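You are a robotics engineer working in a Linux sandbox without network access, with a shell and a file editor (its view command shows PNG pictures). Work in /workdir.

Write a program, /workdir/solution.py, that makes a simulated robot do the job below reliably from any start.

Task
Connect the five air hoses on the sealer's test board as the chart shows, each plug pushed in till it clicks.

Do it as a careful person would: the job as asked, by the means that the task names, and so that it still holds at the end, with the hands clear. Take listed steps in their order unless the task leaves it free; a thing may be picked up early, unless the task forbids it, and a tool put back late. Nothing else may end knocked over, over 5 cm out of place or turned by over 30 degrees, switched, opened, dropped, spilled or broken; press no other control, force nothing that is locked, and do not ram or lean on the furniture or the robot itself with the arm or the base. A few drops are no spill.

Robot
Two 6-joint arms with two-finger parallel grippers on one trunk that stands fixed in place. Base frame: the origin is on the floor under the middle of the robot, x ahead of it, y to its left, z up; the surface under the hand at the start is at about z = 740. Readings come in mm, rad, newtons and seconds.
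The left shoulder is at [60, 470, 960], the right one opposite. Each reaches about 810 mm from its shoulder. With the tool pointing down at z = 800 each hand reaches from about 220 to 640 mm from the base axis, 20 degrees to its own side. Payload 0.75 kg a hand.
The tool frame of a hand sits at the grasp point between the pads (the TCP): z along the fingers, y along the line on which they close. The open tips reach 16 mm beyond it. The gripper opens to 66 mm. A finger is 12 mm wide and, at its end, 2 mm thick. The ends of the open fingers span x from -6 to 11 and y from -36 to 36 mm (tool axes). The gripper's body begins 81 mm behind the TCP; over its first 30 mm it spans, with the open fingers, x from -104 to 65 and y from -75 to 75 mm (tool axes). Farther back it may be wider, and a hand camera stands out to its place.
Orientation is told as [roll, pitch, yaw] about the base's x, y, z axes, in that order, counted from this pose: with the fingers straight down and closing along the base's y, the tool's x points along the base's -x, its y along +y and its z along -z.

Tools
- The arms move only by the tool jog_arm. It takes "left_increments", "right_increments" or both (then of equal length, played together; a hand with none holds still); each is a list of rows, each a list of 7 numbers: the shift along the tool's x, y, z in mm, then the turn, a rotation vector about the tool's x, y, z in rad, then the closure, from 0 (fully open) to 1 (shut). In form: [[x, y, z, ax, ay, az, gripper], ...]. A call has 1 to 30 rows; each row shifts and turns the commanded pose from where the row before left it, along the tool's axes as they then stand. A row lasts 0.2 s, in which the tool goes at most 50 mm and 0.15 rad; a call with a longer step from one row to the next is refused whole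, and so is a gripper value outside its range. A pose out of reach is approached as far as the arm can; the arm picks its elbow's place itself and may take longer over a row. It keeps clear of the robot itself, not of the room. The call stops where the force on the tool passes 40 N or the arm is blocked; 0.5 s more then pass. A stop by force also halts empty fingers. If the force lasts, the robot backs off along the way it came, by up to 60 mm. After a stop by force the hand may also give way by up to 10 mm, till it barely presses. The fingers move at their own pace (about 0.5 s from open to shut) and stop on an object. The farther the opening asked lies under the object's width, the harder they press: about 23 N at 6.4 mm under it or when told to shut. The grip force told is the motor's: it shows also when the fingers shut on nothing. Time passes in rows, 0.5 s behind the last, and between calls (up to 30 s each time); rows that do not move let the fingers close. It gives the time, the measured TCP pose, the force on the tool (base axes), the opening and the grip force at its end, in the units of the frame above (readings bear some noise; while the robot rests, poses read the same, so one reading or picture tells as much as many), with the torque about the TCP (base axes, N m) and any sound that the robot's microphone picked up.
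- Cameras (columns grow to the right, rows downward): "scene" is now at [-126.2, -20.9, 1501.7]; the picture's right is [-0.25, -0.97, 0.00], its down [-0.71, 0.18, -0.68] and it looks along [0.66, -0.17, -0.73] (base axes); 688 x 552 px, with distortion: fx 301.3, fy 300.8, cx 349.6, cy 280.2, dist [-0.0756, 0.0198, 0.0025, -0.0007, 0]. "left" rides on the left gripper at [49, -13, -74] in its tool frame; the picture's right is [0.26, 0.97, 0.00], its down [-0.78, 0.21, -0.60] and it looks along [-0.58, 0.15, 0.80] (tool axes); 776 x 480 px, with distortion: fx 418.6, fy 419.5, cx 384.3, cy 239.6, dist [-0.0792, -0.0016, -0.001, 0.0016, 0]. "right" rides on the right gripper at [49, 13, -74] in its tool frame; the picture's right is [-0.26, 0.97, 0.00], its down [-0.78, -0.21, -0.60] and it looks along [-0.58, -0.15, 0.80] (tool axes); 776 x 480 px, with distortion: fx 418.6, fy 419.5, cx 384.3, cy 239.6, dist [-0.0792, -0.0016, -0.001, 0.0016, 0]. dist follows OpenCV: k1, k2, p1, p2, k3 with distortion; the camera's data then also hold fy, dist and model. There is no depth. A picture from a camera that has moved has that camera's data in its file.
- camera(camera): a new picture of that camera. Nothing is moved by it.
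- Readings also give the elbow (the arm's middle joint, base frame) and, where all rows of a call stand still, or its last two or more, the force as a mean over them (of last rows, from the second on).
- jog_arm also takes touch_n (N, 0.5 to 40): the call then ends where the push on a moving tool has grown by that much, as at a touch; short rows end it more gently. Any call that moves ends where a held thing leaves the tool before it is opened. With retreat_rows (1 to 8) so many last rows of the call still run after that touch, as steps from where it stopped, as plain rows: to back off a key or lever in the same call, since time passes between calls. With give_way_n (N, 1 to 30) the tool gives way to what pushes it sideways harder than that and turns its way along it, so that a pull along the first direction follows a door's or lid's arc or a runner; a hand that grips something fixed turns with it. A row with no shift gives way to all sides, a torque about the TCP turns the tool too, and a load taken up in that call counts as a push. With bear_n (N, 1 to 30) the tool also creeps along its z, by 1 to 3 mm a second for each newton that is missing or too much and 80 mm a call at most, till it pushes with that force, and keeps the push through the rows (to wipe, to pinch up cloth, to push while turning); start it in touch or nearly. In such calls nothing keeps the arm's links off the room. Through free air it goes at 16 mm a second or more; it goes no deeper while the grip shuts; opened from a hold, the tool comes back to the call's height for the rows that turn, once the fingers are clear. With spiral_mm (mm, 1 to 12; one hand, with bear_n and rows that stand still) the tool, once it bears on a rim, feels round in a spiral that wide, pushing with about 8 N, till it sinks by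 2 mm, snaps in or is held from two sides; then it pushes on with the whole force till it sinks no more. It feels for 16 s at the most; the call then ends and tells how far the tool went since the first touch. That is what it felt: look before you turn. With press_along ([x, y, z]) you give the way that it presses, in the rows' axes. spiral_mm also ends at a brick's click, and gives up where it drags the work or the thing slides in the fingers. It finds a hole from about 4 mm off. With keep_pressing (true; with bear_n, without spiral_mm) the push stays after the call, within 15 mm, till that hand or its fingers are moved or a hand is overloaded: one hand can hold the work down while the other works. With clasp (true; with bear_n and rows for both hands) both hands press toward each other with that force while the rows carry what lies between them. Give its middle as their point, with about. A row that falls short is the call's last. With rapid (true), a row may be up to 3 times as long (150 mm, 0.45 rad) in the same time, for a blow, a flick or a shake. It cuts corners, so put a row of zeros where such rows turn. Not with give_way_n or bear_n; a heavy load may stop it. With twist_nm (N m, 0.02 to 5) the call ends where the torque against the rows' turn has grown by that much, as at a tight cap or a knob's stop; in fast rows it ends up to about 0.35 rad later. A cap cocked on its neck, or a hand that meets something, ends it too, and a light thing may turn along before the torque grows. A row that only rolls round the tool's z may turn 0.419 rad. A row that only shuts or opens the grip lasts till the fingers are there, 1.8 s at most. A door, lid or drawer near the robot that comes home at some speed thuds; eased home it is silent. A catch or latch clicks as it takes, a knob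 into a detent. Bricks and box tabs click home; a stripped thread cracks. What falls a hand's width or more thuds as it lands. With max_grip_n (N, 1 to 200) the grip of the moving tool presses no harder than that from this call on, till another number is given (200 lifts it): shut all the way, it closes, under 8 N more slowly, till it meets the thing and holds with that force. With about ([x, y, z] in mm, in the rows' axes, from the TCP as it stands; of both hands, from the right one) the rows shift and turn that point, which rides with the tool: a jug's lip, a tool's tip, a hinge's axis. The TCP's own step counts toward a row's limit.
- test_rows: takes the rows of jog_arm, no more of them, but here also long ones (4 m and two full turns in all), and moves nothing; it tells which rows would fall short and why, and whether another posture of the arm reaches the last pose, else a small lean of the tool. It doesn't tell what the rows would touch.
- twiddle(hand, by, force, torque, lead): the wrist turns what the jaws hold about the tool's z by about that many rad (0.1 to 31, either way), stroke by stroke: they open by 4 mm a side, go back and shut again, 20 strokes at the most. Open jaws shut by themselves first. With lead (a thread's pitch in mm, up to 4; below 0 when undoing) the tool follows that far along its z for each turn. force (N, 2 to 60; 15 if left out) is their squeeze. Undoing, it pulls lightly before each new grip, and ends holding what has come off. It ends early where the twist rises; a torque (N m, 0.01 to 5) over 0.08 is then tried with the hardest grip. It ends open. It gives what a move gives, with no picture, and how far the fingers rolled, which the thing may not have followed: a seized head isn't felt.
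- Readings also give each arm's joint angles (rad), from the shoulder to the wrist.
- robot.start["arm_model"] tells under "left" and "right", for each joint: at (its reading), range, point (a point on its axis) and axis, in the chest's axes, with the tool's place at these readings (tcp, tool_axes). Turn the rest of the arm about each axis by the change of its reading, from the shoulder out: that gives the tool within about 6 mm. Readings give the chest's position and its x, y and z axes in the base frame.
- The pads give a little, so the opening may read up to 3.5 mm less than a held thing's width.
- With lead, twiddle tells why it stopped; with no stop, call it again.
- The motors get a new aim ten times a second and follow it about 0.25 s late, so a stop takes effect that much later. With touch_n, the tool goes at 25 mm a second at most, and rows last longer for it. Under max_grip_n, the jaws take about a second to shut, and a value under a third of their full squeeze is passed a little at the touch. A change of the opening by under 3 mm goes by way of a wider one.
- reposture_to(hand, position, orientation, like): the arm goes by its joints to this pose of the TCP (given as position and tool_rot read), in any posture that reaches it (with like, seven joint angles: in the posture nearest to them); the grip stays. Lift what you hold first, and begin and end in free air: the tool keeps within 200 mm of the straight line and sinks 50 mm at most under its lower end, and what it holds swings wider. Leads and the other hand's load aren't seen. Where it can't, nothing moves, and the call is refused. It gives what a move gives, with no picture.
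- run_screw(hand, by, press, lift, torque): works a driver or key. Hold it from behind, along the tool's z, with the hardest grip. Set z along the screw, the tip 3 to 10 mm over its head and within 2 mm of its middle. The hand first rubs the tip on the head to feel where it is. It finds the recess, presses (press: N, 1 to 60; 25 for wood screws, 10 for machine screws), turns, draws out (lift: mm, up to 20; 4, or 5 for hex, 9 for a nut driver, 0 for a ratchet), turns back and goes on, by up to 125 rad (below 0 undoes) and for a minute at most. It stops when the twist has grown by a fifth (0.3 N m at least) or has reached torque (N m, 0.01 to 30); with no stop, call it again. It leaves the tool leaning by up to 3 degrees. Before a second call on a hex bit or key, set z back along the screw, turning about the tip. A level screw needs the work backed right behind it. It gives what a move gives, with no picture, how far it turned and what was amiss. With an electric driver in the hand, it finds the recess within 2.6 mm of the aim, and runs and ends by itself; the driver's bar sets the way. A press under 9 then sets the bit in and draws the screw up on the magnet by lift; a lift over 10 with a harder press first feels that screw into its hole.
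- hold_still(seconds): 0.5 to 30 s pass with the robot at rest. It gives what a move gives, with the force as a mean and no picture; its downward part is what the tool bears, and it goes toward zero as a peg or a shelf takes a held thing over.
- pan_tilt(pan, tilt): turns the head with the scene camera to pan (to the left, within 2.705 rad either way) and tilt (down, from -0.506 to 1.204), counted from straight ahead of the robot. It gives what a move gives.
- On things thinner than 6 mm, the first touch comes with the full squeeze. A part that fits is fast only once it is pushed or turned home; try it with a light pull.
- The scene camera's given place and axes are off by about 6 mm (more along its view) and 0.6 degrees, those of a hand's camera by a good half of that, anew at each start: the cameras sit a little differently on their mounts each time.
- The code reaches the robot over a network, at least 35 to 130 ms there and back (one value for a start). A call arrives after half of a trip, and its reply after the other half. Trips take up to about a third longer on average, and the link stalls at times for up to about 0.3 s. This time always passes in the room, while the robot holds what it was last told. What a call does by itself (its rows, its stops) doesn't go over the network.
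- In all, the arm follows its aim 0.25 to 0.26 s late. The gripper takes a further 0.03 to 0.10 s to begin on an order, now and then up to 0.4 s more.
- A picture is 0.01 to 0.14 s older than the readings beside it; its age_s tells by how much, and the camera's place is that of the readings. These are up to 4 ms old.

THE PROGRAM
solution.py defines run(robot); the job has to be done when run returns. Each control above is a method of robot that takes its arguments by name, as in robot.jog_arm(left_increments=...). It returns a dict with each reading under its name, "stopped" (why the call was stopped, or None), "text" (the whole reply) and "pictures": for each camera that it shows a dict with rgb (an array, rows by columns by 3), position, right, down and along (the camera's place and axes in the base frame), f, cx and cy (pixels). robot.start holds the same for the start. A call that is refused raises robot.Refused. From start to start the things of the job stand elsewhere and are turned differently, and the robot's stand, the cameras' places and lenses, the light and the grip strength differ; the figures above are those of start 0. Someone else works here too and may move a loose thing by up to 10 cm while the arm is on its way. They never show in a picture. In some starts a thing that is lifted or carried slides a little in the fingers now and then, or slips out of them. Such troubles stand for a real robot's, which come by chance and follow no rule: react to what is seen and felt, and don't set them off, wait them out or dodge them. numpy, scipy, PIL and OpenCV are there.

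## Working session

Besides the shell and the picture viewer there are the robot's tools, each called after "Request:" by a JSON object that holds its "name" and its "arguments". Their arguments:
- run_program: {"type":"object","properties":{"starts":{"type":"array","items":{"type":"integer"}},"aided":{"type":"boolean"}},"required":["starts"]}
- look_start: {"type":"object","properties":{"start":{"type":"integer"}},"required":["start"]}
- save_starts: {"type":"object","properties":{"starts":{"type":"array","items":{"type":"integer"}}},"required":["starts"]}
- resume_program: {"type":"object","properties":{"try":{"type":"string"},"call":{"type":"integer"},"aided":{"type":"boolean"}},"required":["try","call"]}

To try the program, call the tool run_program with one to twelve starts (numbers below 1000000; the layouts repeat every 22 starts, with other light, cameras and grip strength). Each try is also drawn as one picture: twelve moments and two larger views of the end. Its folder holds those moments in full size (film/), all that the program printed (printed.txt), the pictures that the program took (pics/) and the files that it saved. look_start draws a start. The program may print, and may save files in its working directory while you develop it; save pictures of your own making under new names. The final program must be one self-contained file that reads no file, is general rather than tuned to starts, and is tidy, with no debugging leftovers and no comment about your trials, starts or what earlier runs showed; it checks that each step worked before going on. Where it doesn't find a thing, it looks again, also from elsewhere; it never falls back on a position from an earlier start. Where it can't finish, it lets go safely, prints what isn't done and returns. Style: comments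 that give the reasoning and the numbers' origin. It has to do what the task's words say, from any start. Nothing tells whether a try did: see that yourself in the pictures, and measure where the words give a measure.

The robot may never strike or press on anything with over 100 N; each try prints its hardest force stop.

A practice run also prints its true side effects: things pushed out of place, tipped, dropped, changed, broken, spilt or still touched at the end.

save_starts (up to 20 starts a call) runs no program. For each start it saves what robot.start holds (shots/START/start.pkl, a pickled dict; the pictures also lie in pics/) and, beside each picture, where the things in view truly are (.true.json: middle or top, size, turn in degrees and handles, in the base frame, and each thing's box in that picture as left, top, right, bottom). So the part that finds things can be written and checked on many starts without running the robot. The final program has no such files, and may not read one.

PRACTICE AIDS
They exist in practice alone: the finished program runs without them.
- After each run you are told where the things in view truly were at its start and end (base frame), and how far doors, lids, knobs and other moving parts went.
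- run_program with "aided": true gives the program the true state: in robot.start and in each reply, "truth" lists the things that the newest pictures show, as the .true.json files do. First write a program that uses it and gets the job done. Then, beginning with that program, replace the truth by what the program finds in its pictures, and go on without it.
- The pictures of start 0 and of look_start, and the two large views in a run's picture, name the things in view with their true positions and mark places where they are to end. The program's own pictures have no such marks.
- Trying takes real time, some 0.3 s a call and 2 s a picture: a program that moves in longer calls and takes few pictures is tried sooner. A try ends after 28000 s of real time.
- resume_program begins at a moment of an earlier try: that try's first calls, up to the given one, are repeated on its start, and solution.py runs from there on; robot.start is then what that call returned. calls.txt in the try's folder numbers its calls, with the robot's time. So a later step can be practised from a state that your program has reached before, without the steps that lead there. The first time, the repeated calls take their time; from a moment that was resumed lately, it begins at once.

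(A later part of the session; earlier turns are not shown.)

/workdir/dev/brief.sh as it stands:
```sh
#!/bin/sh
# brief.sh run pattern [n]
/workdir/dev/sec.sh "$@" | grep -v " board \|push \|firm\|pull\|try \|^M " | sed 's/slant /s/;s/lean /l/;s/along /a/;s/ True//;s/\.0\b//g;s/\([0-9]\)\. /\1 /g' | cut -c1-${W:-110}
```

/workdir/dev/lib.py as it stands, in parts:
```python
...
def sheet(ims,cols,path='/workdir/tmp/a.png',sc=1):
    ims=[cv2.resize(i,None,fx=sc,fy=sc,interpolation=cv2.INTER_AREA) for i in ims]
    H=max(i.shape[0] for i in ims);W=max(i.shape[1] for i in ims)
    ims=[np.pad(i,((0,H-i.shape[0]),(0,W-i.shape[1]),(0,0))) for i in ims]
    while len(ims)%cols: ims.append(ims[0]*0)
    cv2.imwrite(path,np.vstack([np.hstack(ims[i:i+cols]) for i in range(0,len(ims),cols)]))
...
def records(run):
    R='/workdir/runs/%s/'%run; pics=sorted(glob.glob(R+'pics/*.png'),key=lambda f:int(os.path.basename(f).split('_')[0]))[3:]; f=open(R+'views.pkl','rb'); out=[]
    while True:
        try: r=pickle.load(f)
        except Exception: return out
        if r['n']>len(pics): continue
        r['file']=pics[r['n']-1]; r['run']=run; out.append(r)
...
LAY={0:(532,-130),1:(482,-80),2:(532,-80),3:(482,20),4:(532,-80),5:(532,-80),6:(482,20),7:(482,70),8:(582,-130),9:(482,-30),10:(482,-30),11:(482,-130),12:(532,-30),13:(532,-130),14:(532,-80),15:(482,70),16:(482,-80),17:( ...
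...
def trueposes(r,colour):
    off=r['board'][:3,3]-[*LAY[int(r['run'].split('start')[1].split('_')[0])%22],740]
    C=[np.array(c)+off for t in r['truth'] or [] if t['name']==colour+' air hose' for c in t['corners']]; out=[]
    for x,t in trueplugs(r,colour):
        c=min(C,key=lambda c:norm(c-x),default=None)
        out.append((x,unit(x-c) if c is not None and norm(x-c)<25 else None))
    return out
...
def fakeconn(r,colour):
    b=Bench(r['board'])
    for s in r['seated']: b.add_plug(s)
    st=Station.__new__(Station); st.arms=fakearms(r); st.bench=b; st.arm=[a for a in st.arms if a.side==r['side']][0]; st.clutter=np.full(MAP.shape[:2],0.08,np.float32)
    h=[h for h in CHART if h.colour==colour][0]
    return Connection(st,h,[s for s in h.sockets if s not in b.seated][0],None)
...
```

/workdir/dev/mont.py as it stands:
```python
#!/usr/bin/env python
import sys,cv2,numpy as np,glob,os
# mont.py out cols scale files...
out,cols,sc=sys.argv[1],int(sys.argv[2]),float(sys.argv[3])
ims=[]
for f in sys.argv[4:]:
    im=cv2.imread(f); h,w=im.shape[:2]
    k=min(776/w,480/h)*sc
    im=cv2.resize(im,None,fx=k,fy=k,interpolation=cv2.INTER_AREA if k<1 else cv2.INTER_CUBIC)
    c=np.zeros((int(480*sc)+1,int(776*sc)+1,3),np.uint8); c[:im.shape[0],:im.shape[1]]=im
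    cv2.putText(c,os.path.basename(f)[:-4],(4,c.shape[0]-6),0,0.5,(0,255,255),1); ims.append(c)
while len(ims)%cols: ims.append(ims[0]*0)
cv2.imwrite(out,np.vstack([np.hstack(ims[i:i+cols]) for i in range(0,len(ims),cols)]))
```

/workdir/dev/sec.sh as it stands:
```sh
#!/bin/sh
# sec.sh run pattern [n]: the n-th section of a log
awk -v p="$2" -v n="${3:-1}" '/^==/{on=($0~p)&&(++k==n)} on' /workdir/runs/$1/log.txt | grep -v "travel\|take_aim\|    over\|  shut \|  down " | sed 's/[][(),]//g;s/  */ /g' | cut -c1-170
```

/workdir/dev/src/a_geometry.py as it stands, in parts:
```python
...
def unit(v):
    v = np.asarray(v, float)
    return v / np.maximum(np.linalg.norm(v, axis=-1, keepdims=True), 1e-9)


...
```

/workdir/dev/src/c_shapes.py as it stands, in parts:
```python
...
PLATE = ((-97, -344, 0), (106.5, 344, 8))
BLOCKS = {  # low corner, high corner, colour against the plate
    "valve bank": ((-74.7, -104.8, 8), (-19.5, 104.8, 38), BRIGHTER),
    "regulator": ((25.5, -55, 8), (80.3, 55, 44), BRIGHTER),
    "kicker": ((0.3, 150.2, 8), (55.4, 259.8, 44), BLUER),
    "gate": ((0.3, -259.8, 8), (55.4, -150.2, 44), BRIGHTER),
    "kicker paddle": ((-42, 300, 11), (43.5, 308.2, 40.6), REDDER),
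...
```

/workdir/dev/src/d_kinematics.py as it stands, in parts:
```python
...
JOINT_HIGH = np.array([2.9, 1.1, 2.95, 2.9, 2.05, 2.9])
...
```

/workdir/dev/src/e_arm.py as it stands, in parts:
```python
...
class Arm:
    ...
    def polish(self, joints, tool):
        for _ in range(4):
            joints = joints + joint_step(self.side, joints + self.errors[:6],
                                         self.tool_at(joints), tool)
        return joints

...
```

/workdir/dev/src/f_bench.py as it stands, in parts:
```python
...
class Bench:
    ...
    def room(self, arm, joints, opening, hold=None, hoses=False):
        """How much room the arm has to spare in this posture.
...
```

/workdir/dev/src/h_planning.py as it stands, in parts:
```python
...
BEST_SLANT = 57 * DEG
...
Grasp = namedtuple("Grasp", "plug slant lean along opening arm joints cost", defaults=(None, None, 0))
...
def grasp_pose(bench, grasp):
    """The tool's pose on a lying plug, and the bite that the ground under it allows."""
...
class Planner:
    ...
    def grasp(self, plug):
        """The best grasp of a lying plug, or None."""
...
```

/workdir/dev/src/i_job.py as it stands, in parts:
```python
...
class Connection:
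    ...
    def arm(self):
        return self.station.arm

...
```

View /workdir/tmp/a.png

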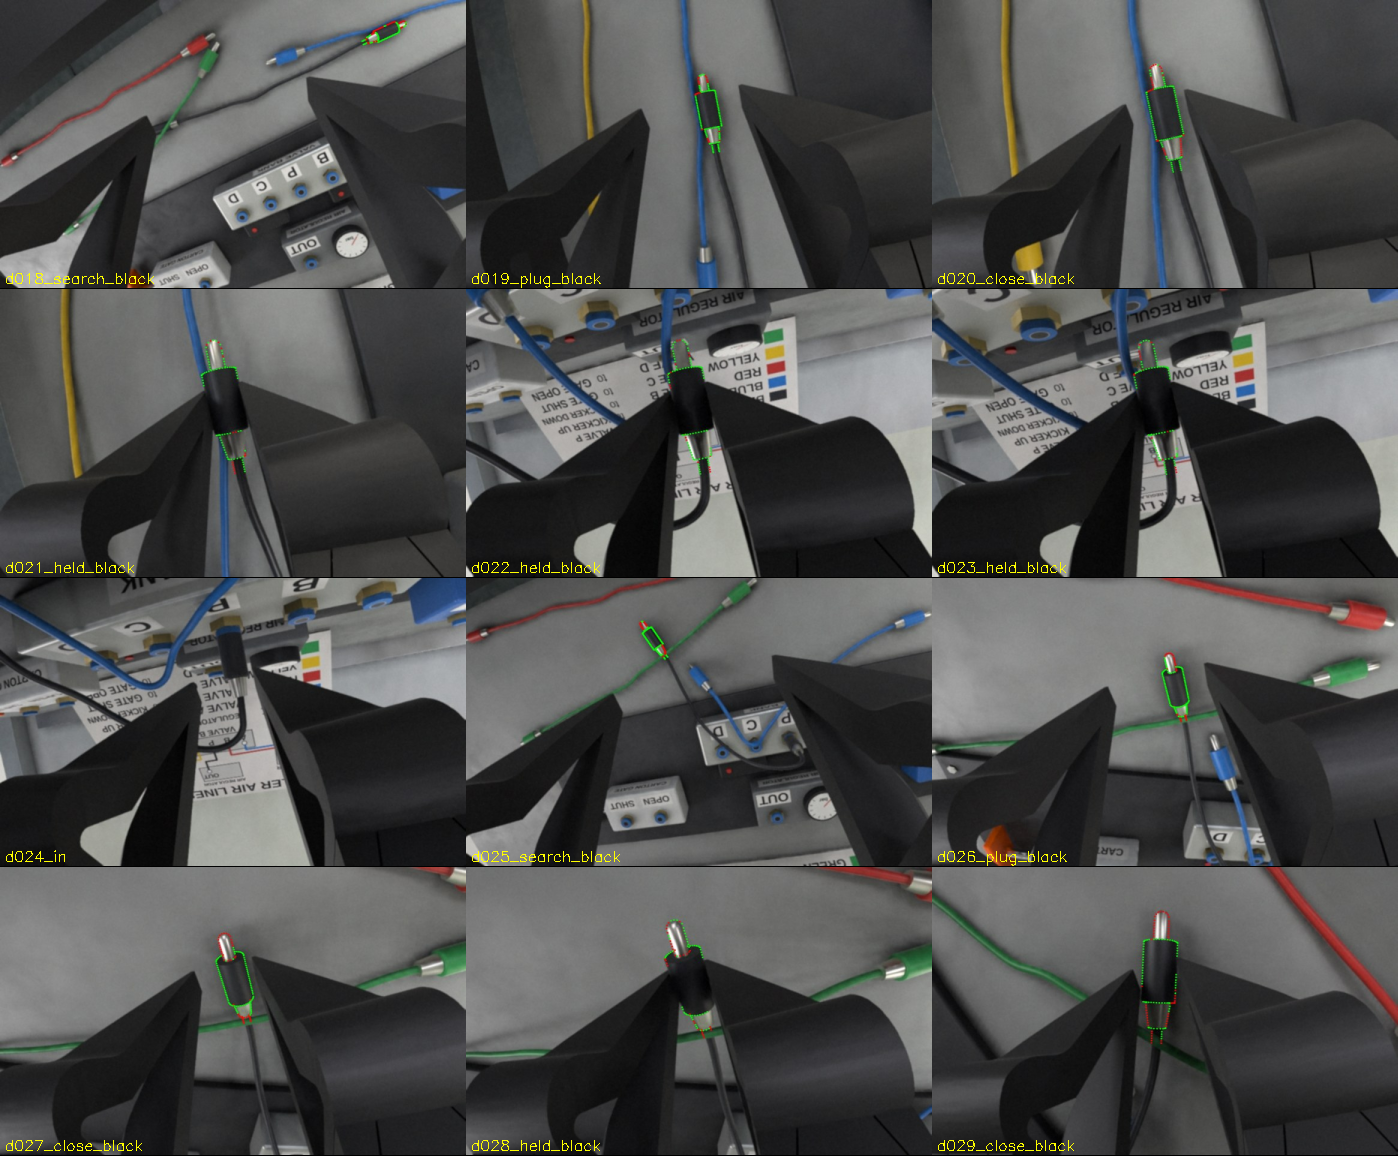

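```bash
cd /workdir; dev/brief.sh 014_start11 "valve B" | grep -v search; dev/brief.sh 014_start11 DOWN | grep -v search; dev/brief.sh 014_start11 OUT 2 | grep -v search; grep -n "stopped" -B4 runs/014_start11/log.txt | cut -c1-230; dev/brief.sh 014_start8 OUT | grep -v "search [0-9]* -*[0-9]* $"; cd runs; ../dev/mont.py ../tmp/a.png 3 0.6 014_start11/d027* 014_start6/d029* 014_start3/d037* 014_start3/d028* 014_start8/d020* 014_start8/d027*
```

```text
== red valve B 274.5
 pick right red 265.4 -248.9 745.9 -0.3 1 0.1 s57 l0 a0 24 cost 3
 d059 plug 0.71 265.7 -248.7 748 -17.1 54.7 -0.8
 d060 close 0.68 265.8 -248.8 748.3 -17 54.7 0.3 -0.2 1.1 0.3 0 -0.1
 d061 held 0.7 w 12.7 3.9 0.1 10.9 58.14
re valve B 349.9 -170.9 747.9 -1.3 57.3 0 
 note 300.2 'stopped in row 1 right hand: the force on the tool passed its limit at 40 N the readings are from
MISHAP the right arm was stopped: stopped in row 1 right hand: the force on the tool passed its limit at 40 N 
 pick right red 346.3 -172.7 746.1 -0 1 0 s57 l0 a0 24 cost 2.35
 d063 plug 0.67 347 -172.9 748.8 -1.3 57.3 1 
 d064 close 0.68 347 -172.5 748.8 -1.6 57.3 1.2 0.3 0.2 0 -0 0.4
 d065 held 0.74 w 12.7 3.7 0.1 11.5 55.89
 carry valve B 0 1.35
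 d066 held 0.69 w 12.5 3.7 -0.1 11.7 57.87
 d067 held 0.72 w 12.5 3.8 0.3 11.7 59.35
IN valve B d068
== red kicker DOWN 353
 pick right red 364.4 -363.4 750.9 -0.3 -0.9 -0.3 s57 l0 a0 24 cost 5.78
 d070 plug 0.67 364.1 -364 752.1 -18 -51.8 -16.6
 d071 close 0.71 364.3 -363.8 752.1 -18.2 -51.9 -16 -0.2 0.6 -0.1 -0.2 -0.3
 d072 held 0.75 w 12.5 4.4 0.2 12.9 61.77
re kicker DOWN 290.1 -213.1 747 -30.2 -48.7 -0 
 d073 close 0.34 284 -220.4 748.2 -48.8 -30.1 -1 -26.4 -1 1.2 2.1 9.7
 d074 held 0.77 w 8.9 20.3 0.6 21.3 57.99
re kicker DOWN 290.1 -213.1 747.8 -32.3 -47.3 -0 
 d075 close 0.07 False 285.7 -213.3 746.9 -42.5 -38.4 -1.7 -13.4 -1.7 -0.1 3.6 2.6
MISHAP the plug is no longer under the hand
 pick right red 269.9 -225.1 746.6 -1 -0.1 -0 s65 l0 a0 24 cost 5.59
 d077 plug 0.73 269.6 -225.2 748.4 -57.1 -3.4 -2.5
 d078 close 0.72 269.9 -225.1 747.6 -57.2 -3.3 -0.9 -0.1 1.6 -0.8 0.1 -0.2
 d079 held 0.75 w 12.7 4.8 0.1 11.3 65.56
 carry kicker DOWN 40 2.32
 d080 held 0.73 w 12.5 5.1 0.1 11.2 63.17
 d081 held 0.71 w 12.5 5.3 0.1 11 63.7
IN kicker DOWN d082
== black regulator OUT 450
 pick right black 352.2 -327 744.5 -0.6 -0.8 0.1 s108 l0 a0 24 cost 7.8
 d087 plug 0.42 False 352.6 -326.5 746.9 -33.5 -46.5 0.2
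MISHAP the plug does not lie where it was seen
 pick right black 352.6 -326.3 745.9 -0.6 -0.8 0 s65 l0 a0 24 cost 9.18
 d092 plug 0.58 352.5 -325.9 747.6 -33.2 -46.7 -0.9
 d093 close 0.61 352.4 -326 747.7 -33.3 -46.6 -1 -0.1 -0 0.1 -0 0.1
 d094 held 0.75 w 12.7 8.6 0.2 13.3 67.75
re regulator OUT 305.2 -255.1 747 -27.5 -50.3 0 
 d095 close 0.59 299.6 -252.6 750 -42.3 -38.2 5.6 -19.4 5.7 3 3.6 2.7
 note 519.8 'stopped in row 2 right hand: the held thing left the tool; the commanded pose is now the measured
MISHAP the right arm was stopped: stopped in row 2 right hand: the held thing left the tool; the commanded pos
 pick right black 286.8 -248.7 746.6 -0.9 -0.4 0 s65 l0 a0 24 cost 6.29
 d097 plug 0.59 287.1 -248.3 747.3 -53.1 -21.5 -0.9
 d098 close 0.62 287 -248.5 747.5 -53 -21.7 -1 0.2 -0.1 0.2 -0.1 0.1
 d099 held 0.69 w 12.5 5.5 0.2 11 66.37
re regulator OUT 305.2 -255.1 748 -28.4 -49.7 -0 
 d100 close 0.58 300.1 -255.9 750 -42.2 -38.3 6.3 -17.9 6.4 3 2.9 3.4
 note 556.2 'stopped in row 2 right hand: the force on the tool passed its limit at 40 N the readings are from
MISHAP the right arm was stopped: stopped in row 2 right hand: the force on the tool passed its limit at 40 N 
 pick right black 285.8 -248.8 747.2 -1 -0.2 0 s65 l0 a0 24 cost 9.3
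 d105 plug 0.57 285.5 -248.8 747.6 -55.5 -14.4 -0 
 d106 close 0.61 285.7 -248.7 747.7 -55.4 -14.7 -0.6 0.3 -0.6 0.1 0.1 -0.2
 d107 held 0.74 w 12.5 6.1 0.2 11.7 66.12
 carry regulator OUT 60 2.71
 d108 held 0.75 w 12.5 5.9 0.2 11.8 66.42
 d109 held 0.78 w 12.5 6 0.3 11.8 66.94
IN regulator OUT d110
162-   shut 12.7 30.8 [-1.6, -0.4, 2.5]
163-   d061 held 0.7 True w 12.7 [ 3.9  0.1 10.9] 58.14
164-re valve B [ 349.9 -170.9  747.9] [-1.3 57.3  0. ]
165-  travel right 6 [ 33.  23. 124.  62.  30.  62.] lag [ 3.  4. -0. 15. -6. -9.]
166:   note 300.2 ['stopped in row 1 (right hand): the force on the tool passed its limit at 40 N (the readings are from after the stop); the commanded pose is now the measured one']
167-take_aim right True [ -0.5 -15.8  -6.2  -1.8   2.2  -1.6]
168-M valve B
169:MISHAP the right arm was stopped: stopped in row 1 (right hand): the force on the tool passed its limit at 40 N (the readings are from after the stop); the commanded pose is now the measured one
--
284-re regulator OUT [ 305.2 -255.1  747. ] [-27.5 -50.3   0. ]
285-  travel right 4 [ 46.  29. 108.  -7.  65. -16.] lag [-3.  6. -6. -2.  3. -1.]
286-   d095 close 0.59 True [ 299.6 -252.6  750. ] [-42.3 -38.2   5.6] [-19.4   5.7] [3.  3.6 2.7]
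287-   down [  3.3 -11.8  17.7] [ 3.6  0.  11.5] [-18.9, -5.3, 15.8]
288:   note 519.8 ['stopped in row 2 (right hand): the held thing left the tool; the commanded pose is now the measured one']
289-take_aim right True [  0.7 -16.4  -5.2  -3.6  -0.    0.3]
290-M regulator OUT
291:MISHAP the right arm was stopped: stopped in row 2 (right hand): the held thing left the tool; the commanded pose is now the measured one
--
302-re regulator OUT [ 305.2 -255.1  748. ] [-28.4 -49.7  -0. ]
303-  travel right 5 [ 46.  29. 108.  -8.  66. -15.] lag [ 2. -1.  1. -1.  2. -0.]
304-   d100 close 0.58 True [ 300.1 -255.9  750. ] [-42.2 -38.3   6.3] [-17.9   6.4] [3.  2.9 3.4]
305-   down [  2.4 -13.1  19.3] [ 3.6  0.  11.5] [-24.0, -8.3, 20.9]
306:   note 556.2 ['stopped in row 2 (right hand): the force on the tool passed its limit at 40 N (the readings are from after the stop); the commanded pose is now the measured one']
307-take_aim right True [ -0.2 -15.4  -7.4  -2.1   1.3  -0.6]
308-M regulator OUT
309:MISHAP the right arm was stopped: stopped in row 2 (right hand): the force on the tool passed its limit at 40 N (the readings are from after the stop); the commanded pose is now the measured one
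== black regulator OUT 130.1
 d027 search 527 20 571 100 748 -0.3 0.9 -0.3 0.53
MISHAP no plug found that can be grasped
```

View /workdir/tmp/a.png

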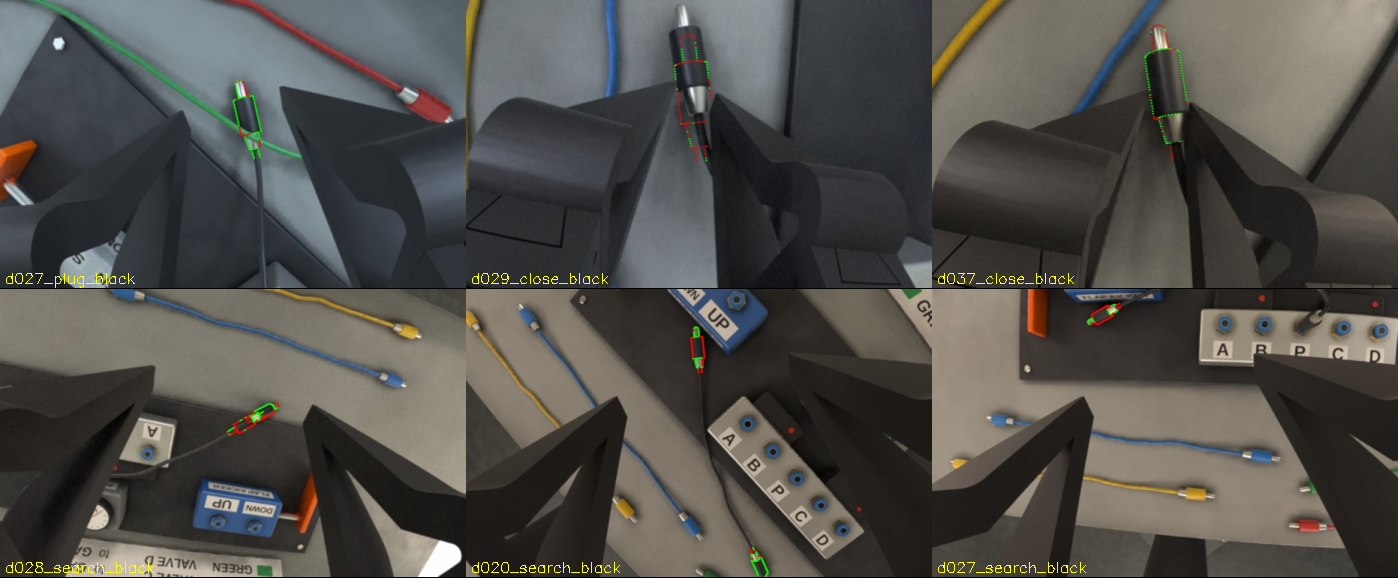

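```bash
cd /workdir; grep -nE " (29[2-9]|30[01]|51[4-9]|55[2-6])\.[0-9]" runs/014_start11/calls.txt | cut -c1-200 | head -30; head -c 600 runs/014_start11/calls.txt; cat > dev/t31.py <<'EOF'
from lib import *
R={(r['n'],r['name'].split()[0]):r for r in records('014_start11')}
r=R[95,'close']; c=fakeconn(r,'black'); a=c.arm
print(r['joints'], JOINT_HIGH); tool=grasp_pose(c.bench,Grasp(r['fits'][0][0],BEST_SLANT,0,0,17.5))[0]; q=a.polish(a.joints,tool); print(q,c.bench.room(a,q,17),c.bench.room(a,a.joints,17))
R={(r['n'],r['name'].split()[0]):r for r in records('014_start8')}
for n in (20,27):
  r=R[n,'search']; c=fakeconn(r,'black'); p=r['fits'][0][0]; print(p[:3,2:].T,trueposes(r,'black'),c.planner.ease.values()); g=c.planner.grasp(p); print(g and (g.arm.side,g[1:5],g.cost))
EOF
cd dev; python t31.py
```

```text
154:154 293.5 s jog_arm
155:155 294.9 s jog_arm
156:156 295.0 s camera
157:157 297.1 s jog_arm
158:158 298.3 s jog_arm
159:159 299.3 s jog_arm
160:160 300.2 s jog_arm
161:161 301.0 s reposture_to
300:300 518.2 s jog_arm
301:301 519.8 s jog_arm
324:324 554.8 s jog_arm
325:325 556.2 s jog_arm
1 0.1 s camera
2 0.2 s camera
3 4.0 s jog_arm
4 4.8 s reposture_to
5 6.2 s jog_arm
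6 7.0 s reposture_to
7 7.1 s camera
8 13.4 s jog_arm
9 13.6 s camera
10 19.3 s jog_arm
11 19.4 s camera
12 24.4 s jog_arm
13 24.5 s camera
14 26.8 s jog_arm
15 26.9 s camera
16 30.9 s jog_arm
17 31.0 s camera
18 33.2 s jog_arm
19 33.3 s camera
20 35.2 s jog_arm
21 35.3 s camera
22 41.2 s jog_arm
23 42.0 s reposture_to
24 44.7 s jog_arm
25 44.8 s camera
26 50.8 s jog_arm
27 50.9 s camera
28 54.2 s jog_arm
29 54.3 s camera
30 57.4 s jog_arm
31 57.5 s camera
32 61.6 s jog_arm
33 61.7 s camera
34 68.9 s jog_arm
35 6[ 0.84  0.7   1.73 -0.15  1.27 -0.24] [2.9  1.1  2.95 2.9  2.05 2.9 ]
[ 0.76  0.76  1.65 -0.02  1.4  -0.05] -20.937049865722656 3.261265754699707
[[  0.61   0.79   0.04]
 [567.13  56.23 753.38]] [(array([566.55,  55.91, 755.  ]), array([0.63, 0.78, 0.  ])), (array([ 435.55, -205.09,  747.  ]), array([-0.33, -0.94,  0.  ]))] dict_values([inf, np.float64(0.5492329659979512)])
('left', (1.8849555921538759, np.float64(-0.4886921905584123), 0, 24.0), np.float64(10.10810849288962))
[[ -0.3    0.9   -0.32]
 [570.92 100.23 748.19]] [(array([566.55,  96.91, 758.  ]), array([-0.28,  0.9 , -0.33])), (array([ 549.55, -125.09,  797.  ]), array([ 0.,  0., -1.]))] dict_values([inf, np.float64(1.6220787609093246)])
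None
```

```bash
cd /workdir/dev; ls ../shots/3 ../shots/3/pics; cat > t32.py <<'EOF'
from lib import *
COL=dict(black=(0,0,0),blue=(255,80,0),red=(0,0,230),yellow=(0,190,220),green=(0,160,0))
ims=[]
for s in range(22):
    T={}
    for f in glob.glob('/workdir/shots/%d/pics/*.true.json'%s):
        d=json.load(open(f)); d=d if isinstance(d,list) else d.get('things',d)
        for t in d:
            if 'air hose' in t['name']: T[t['name'].split()[0]]=np.array(t['corners'])
    k=.36; im=np.full((int(340*k),int(1280*k),3),235,np.uint8); b=np.array(LAY[s])
    P=lambda p:(int((640-p[1])*k),int((30-p[0])*k))
    cv2.rectangle(im,P(PLATE[0]),P(PLATE[1]),(170,170,170),-1)
    for lo,hi,_ in BLOCKS.values(): cv2.rectangle(im,P(lo),P(hi),(120,120,120),-1)
    cv2.line(im,P((175-b[0],640)),P((175-b[0],-640)),(200,150,200),1); cv2.circle(im,P((-300,-b[1])),3,(0,0,0),-1)
    segs=[((a[2]+c[2])/2,n,a,c) for n,C in T.items() for a,c in zip(C,C[1:])]
    for z,n,a,c in sorted(segs,key=lambda x:x[0]): cv2.line(im,P(a[:2]-b),P(c[:2]-b),COL[n],2,cv2.LINE_AA)
    for n,C in T.items():
        for e,f in ((C[0],C[1]),(C[-1],C[-2])): cv2.line(im,P(e[:2]-b),P(e[:2]-b+42*unit(e-f)[:2]),COL[n],4)
    cv2.putText(im,str(s),(3,16),0,.5,(0,0,0),1); im[-1]=0; im[:,-1]=0; ims.append(im)
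print(len(T['black']))
sheet(ims,3)
EOF
python t32.py
```

```text
../shots/3:
pics
start.pkl

../shots/3/pics:
000_left.json
000_left.png
000_left.true.json
000_right.json
000_right.png
000_right.true.json
000_scene.json
000_scene.png
000_scene.true.json
4
```

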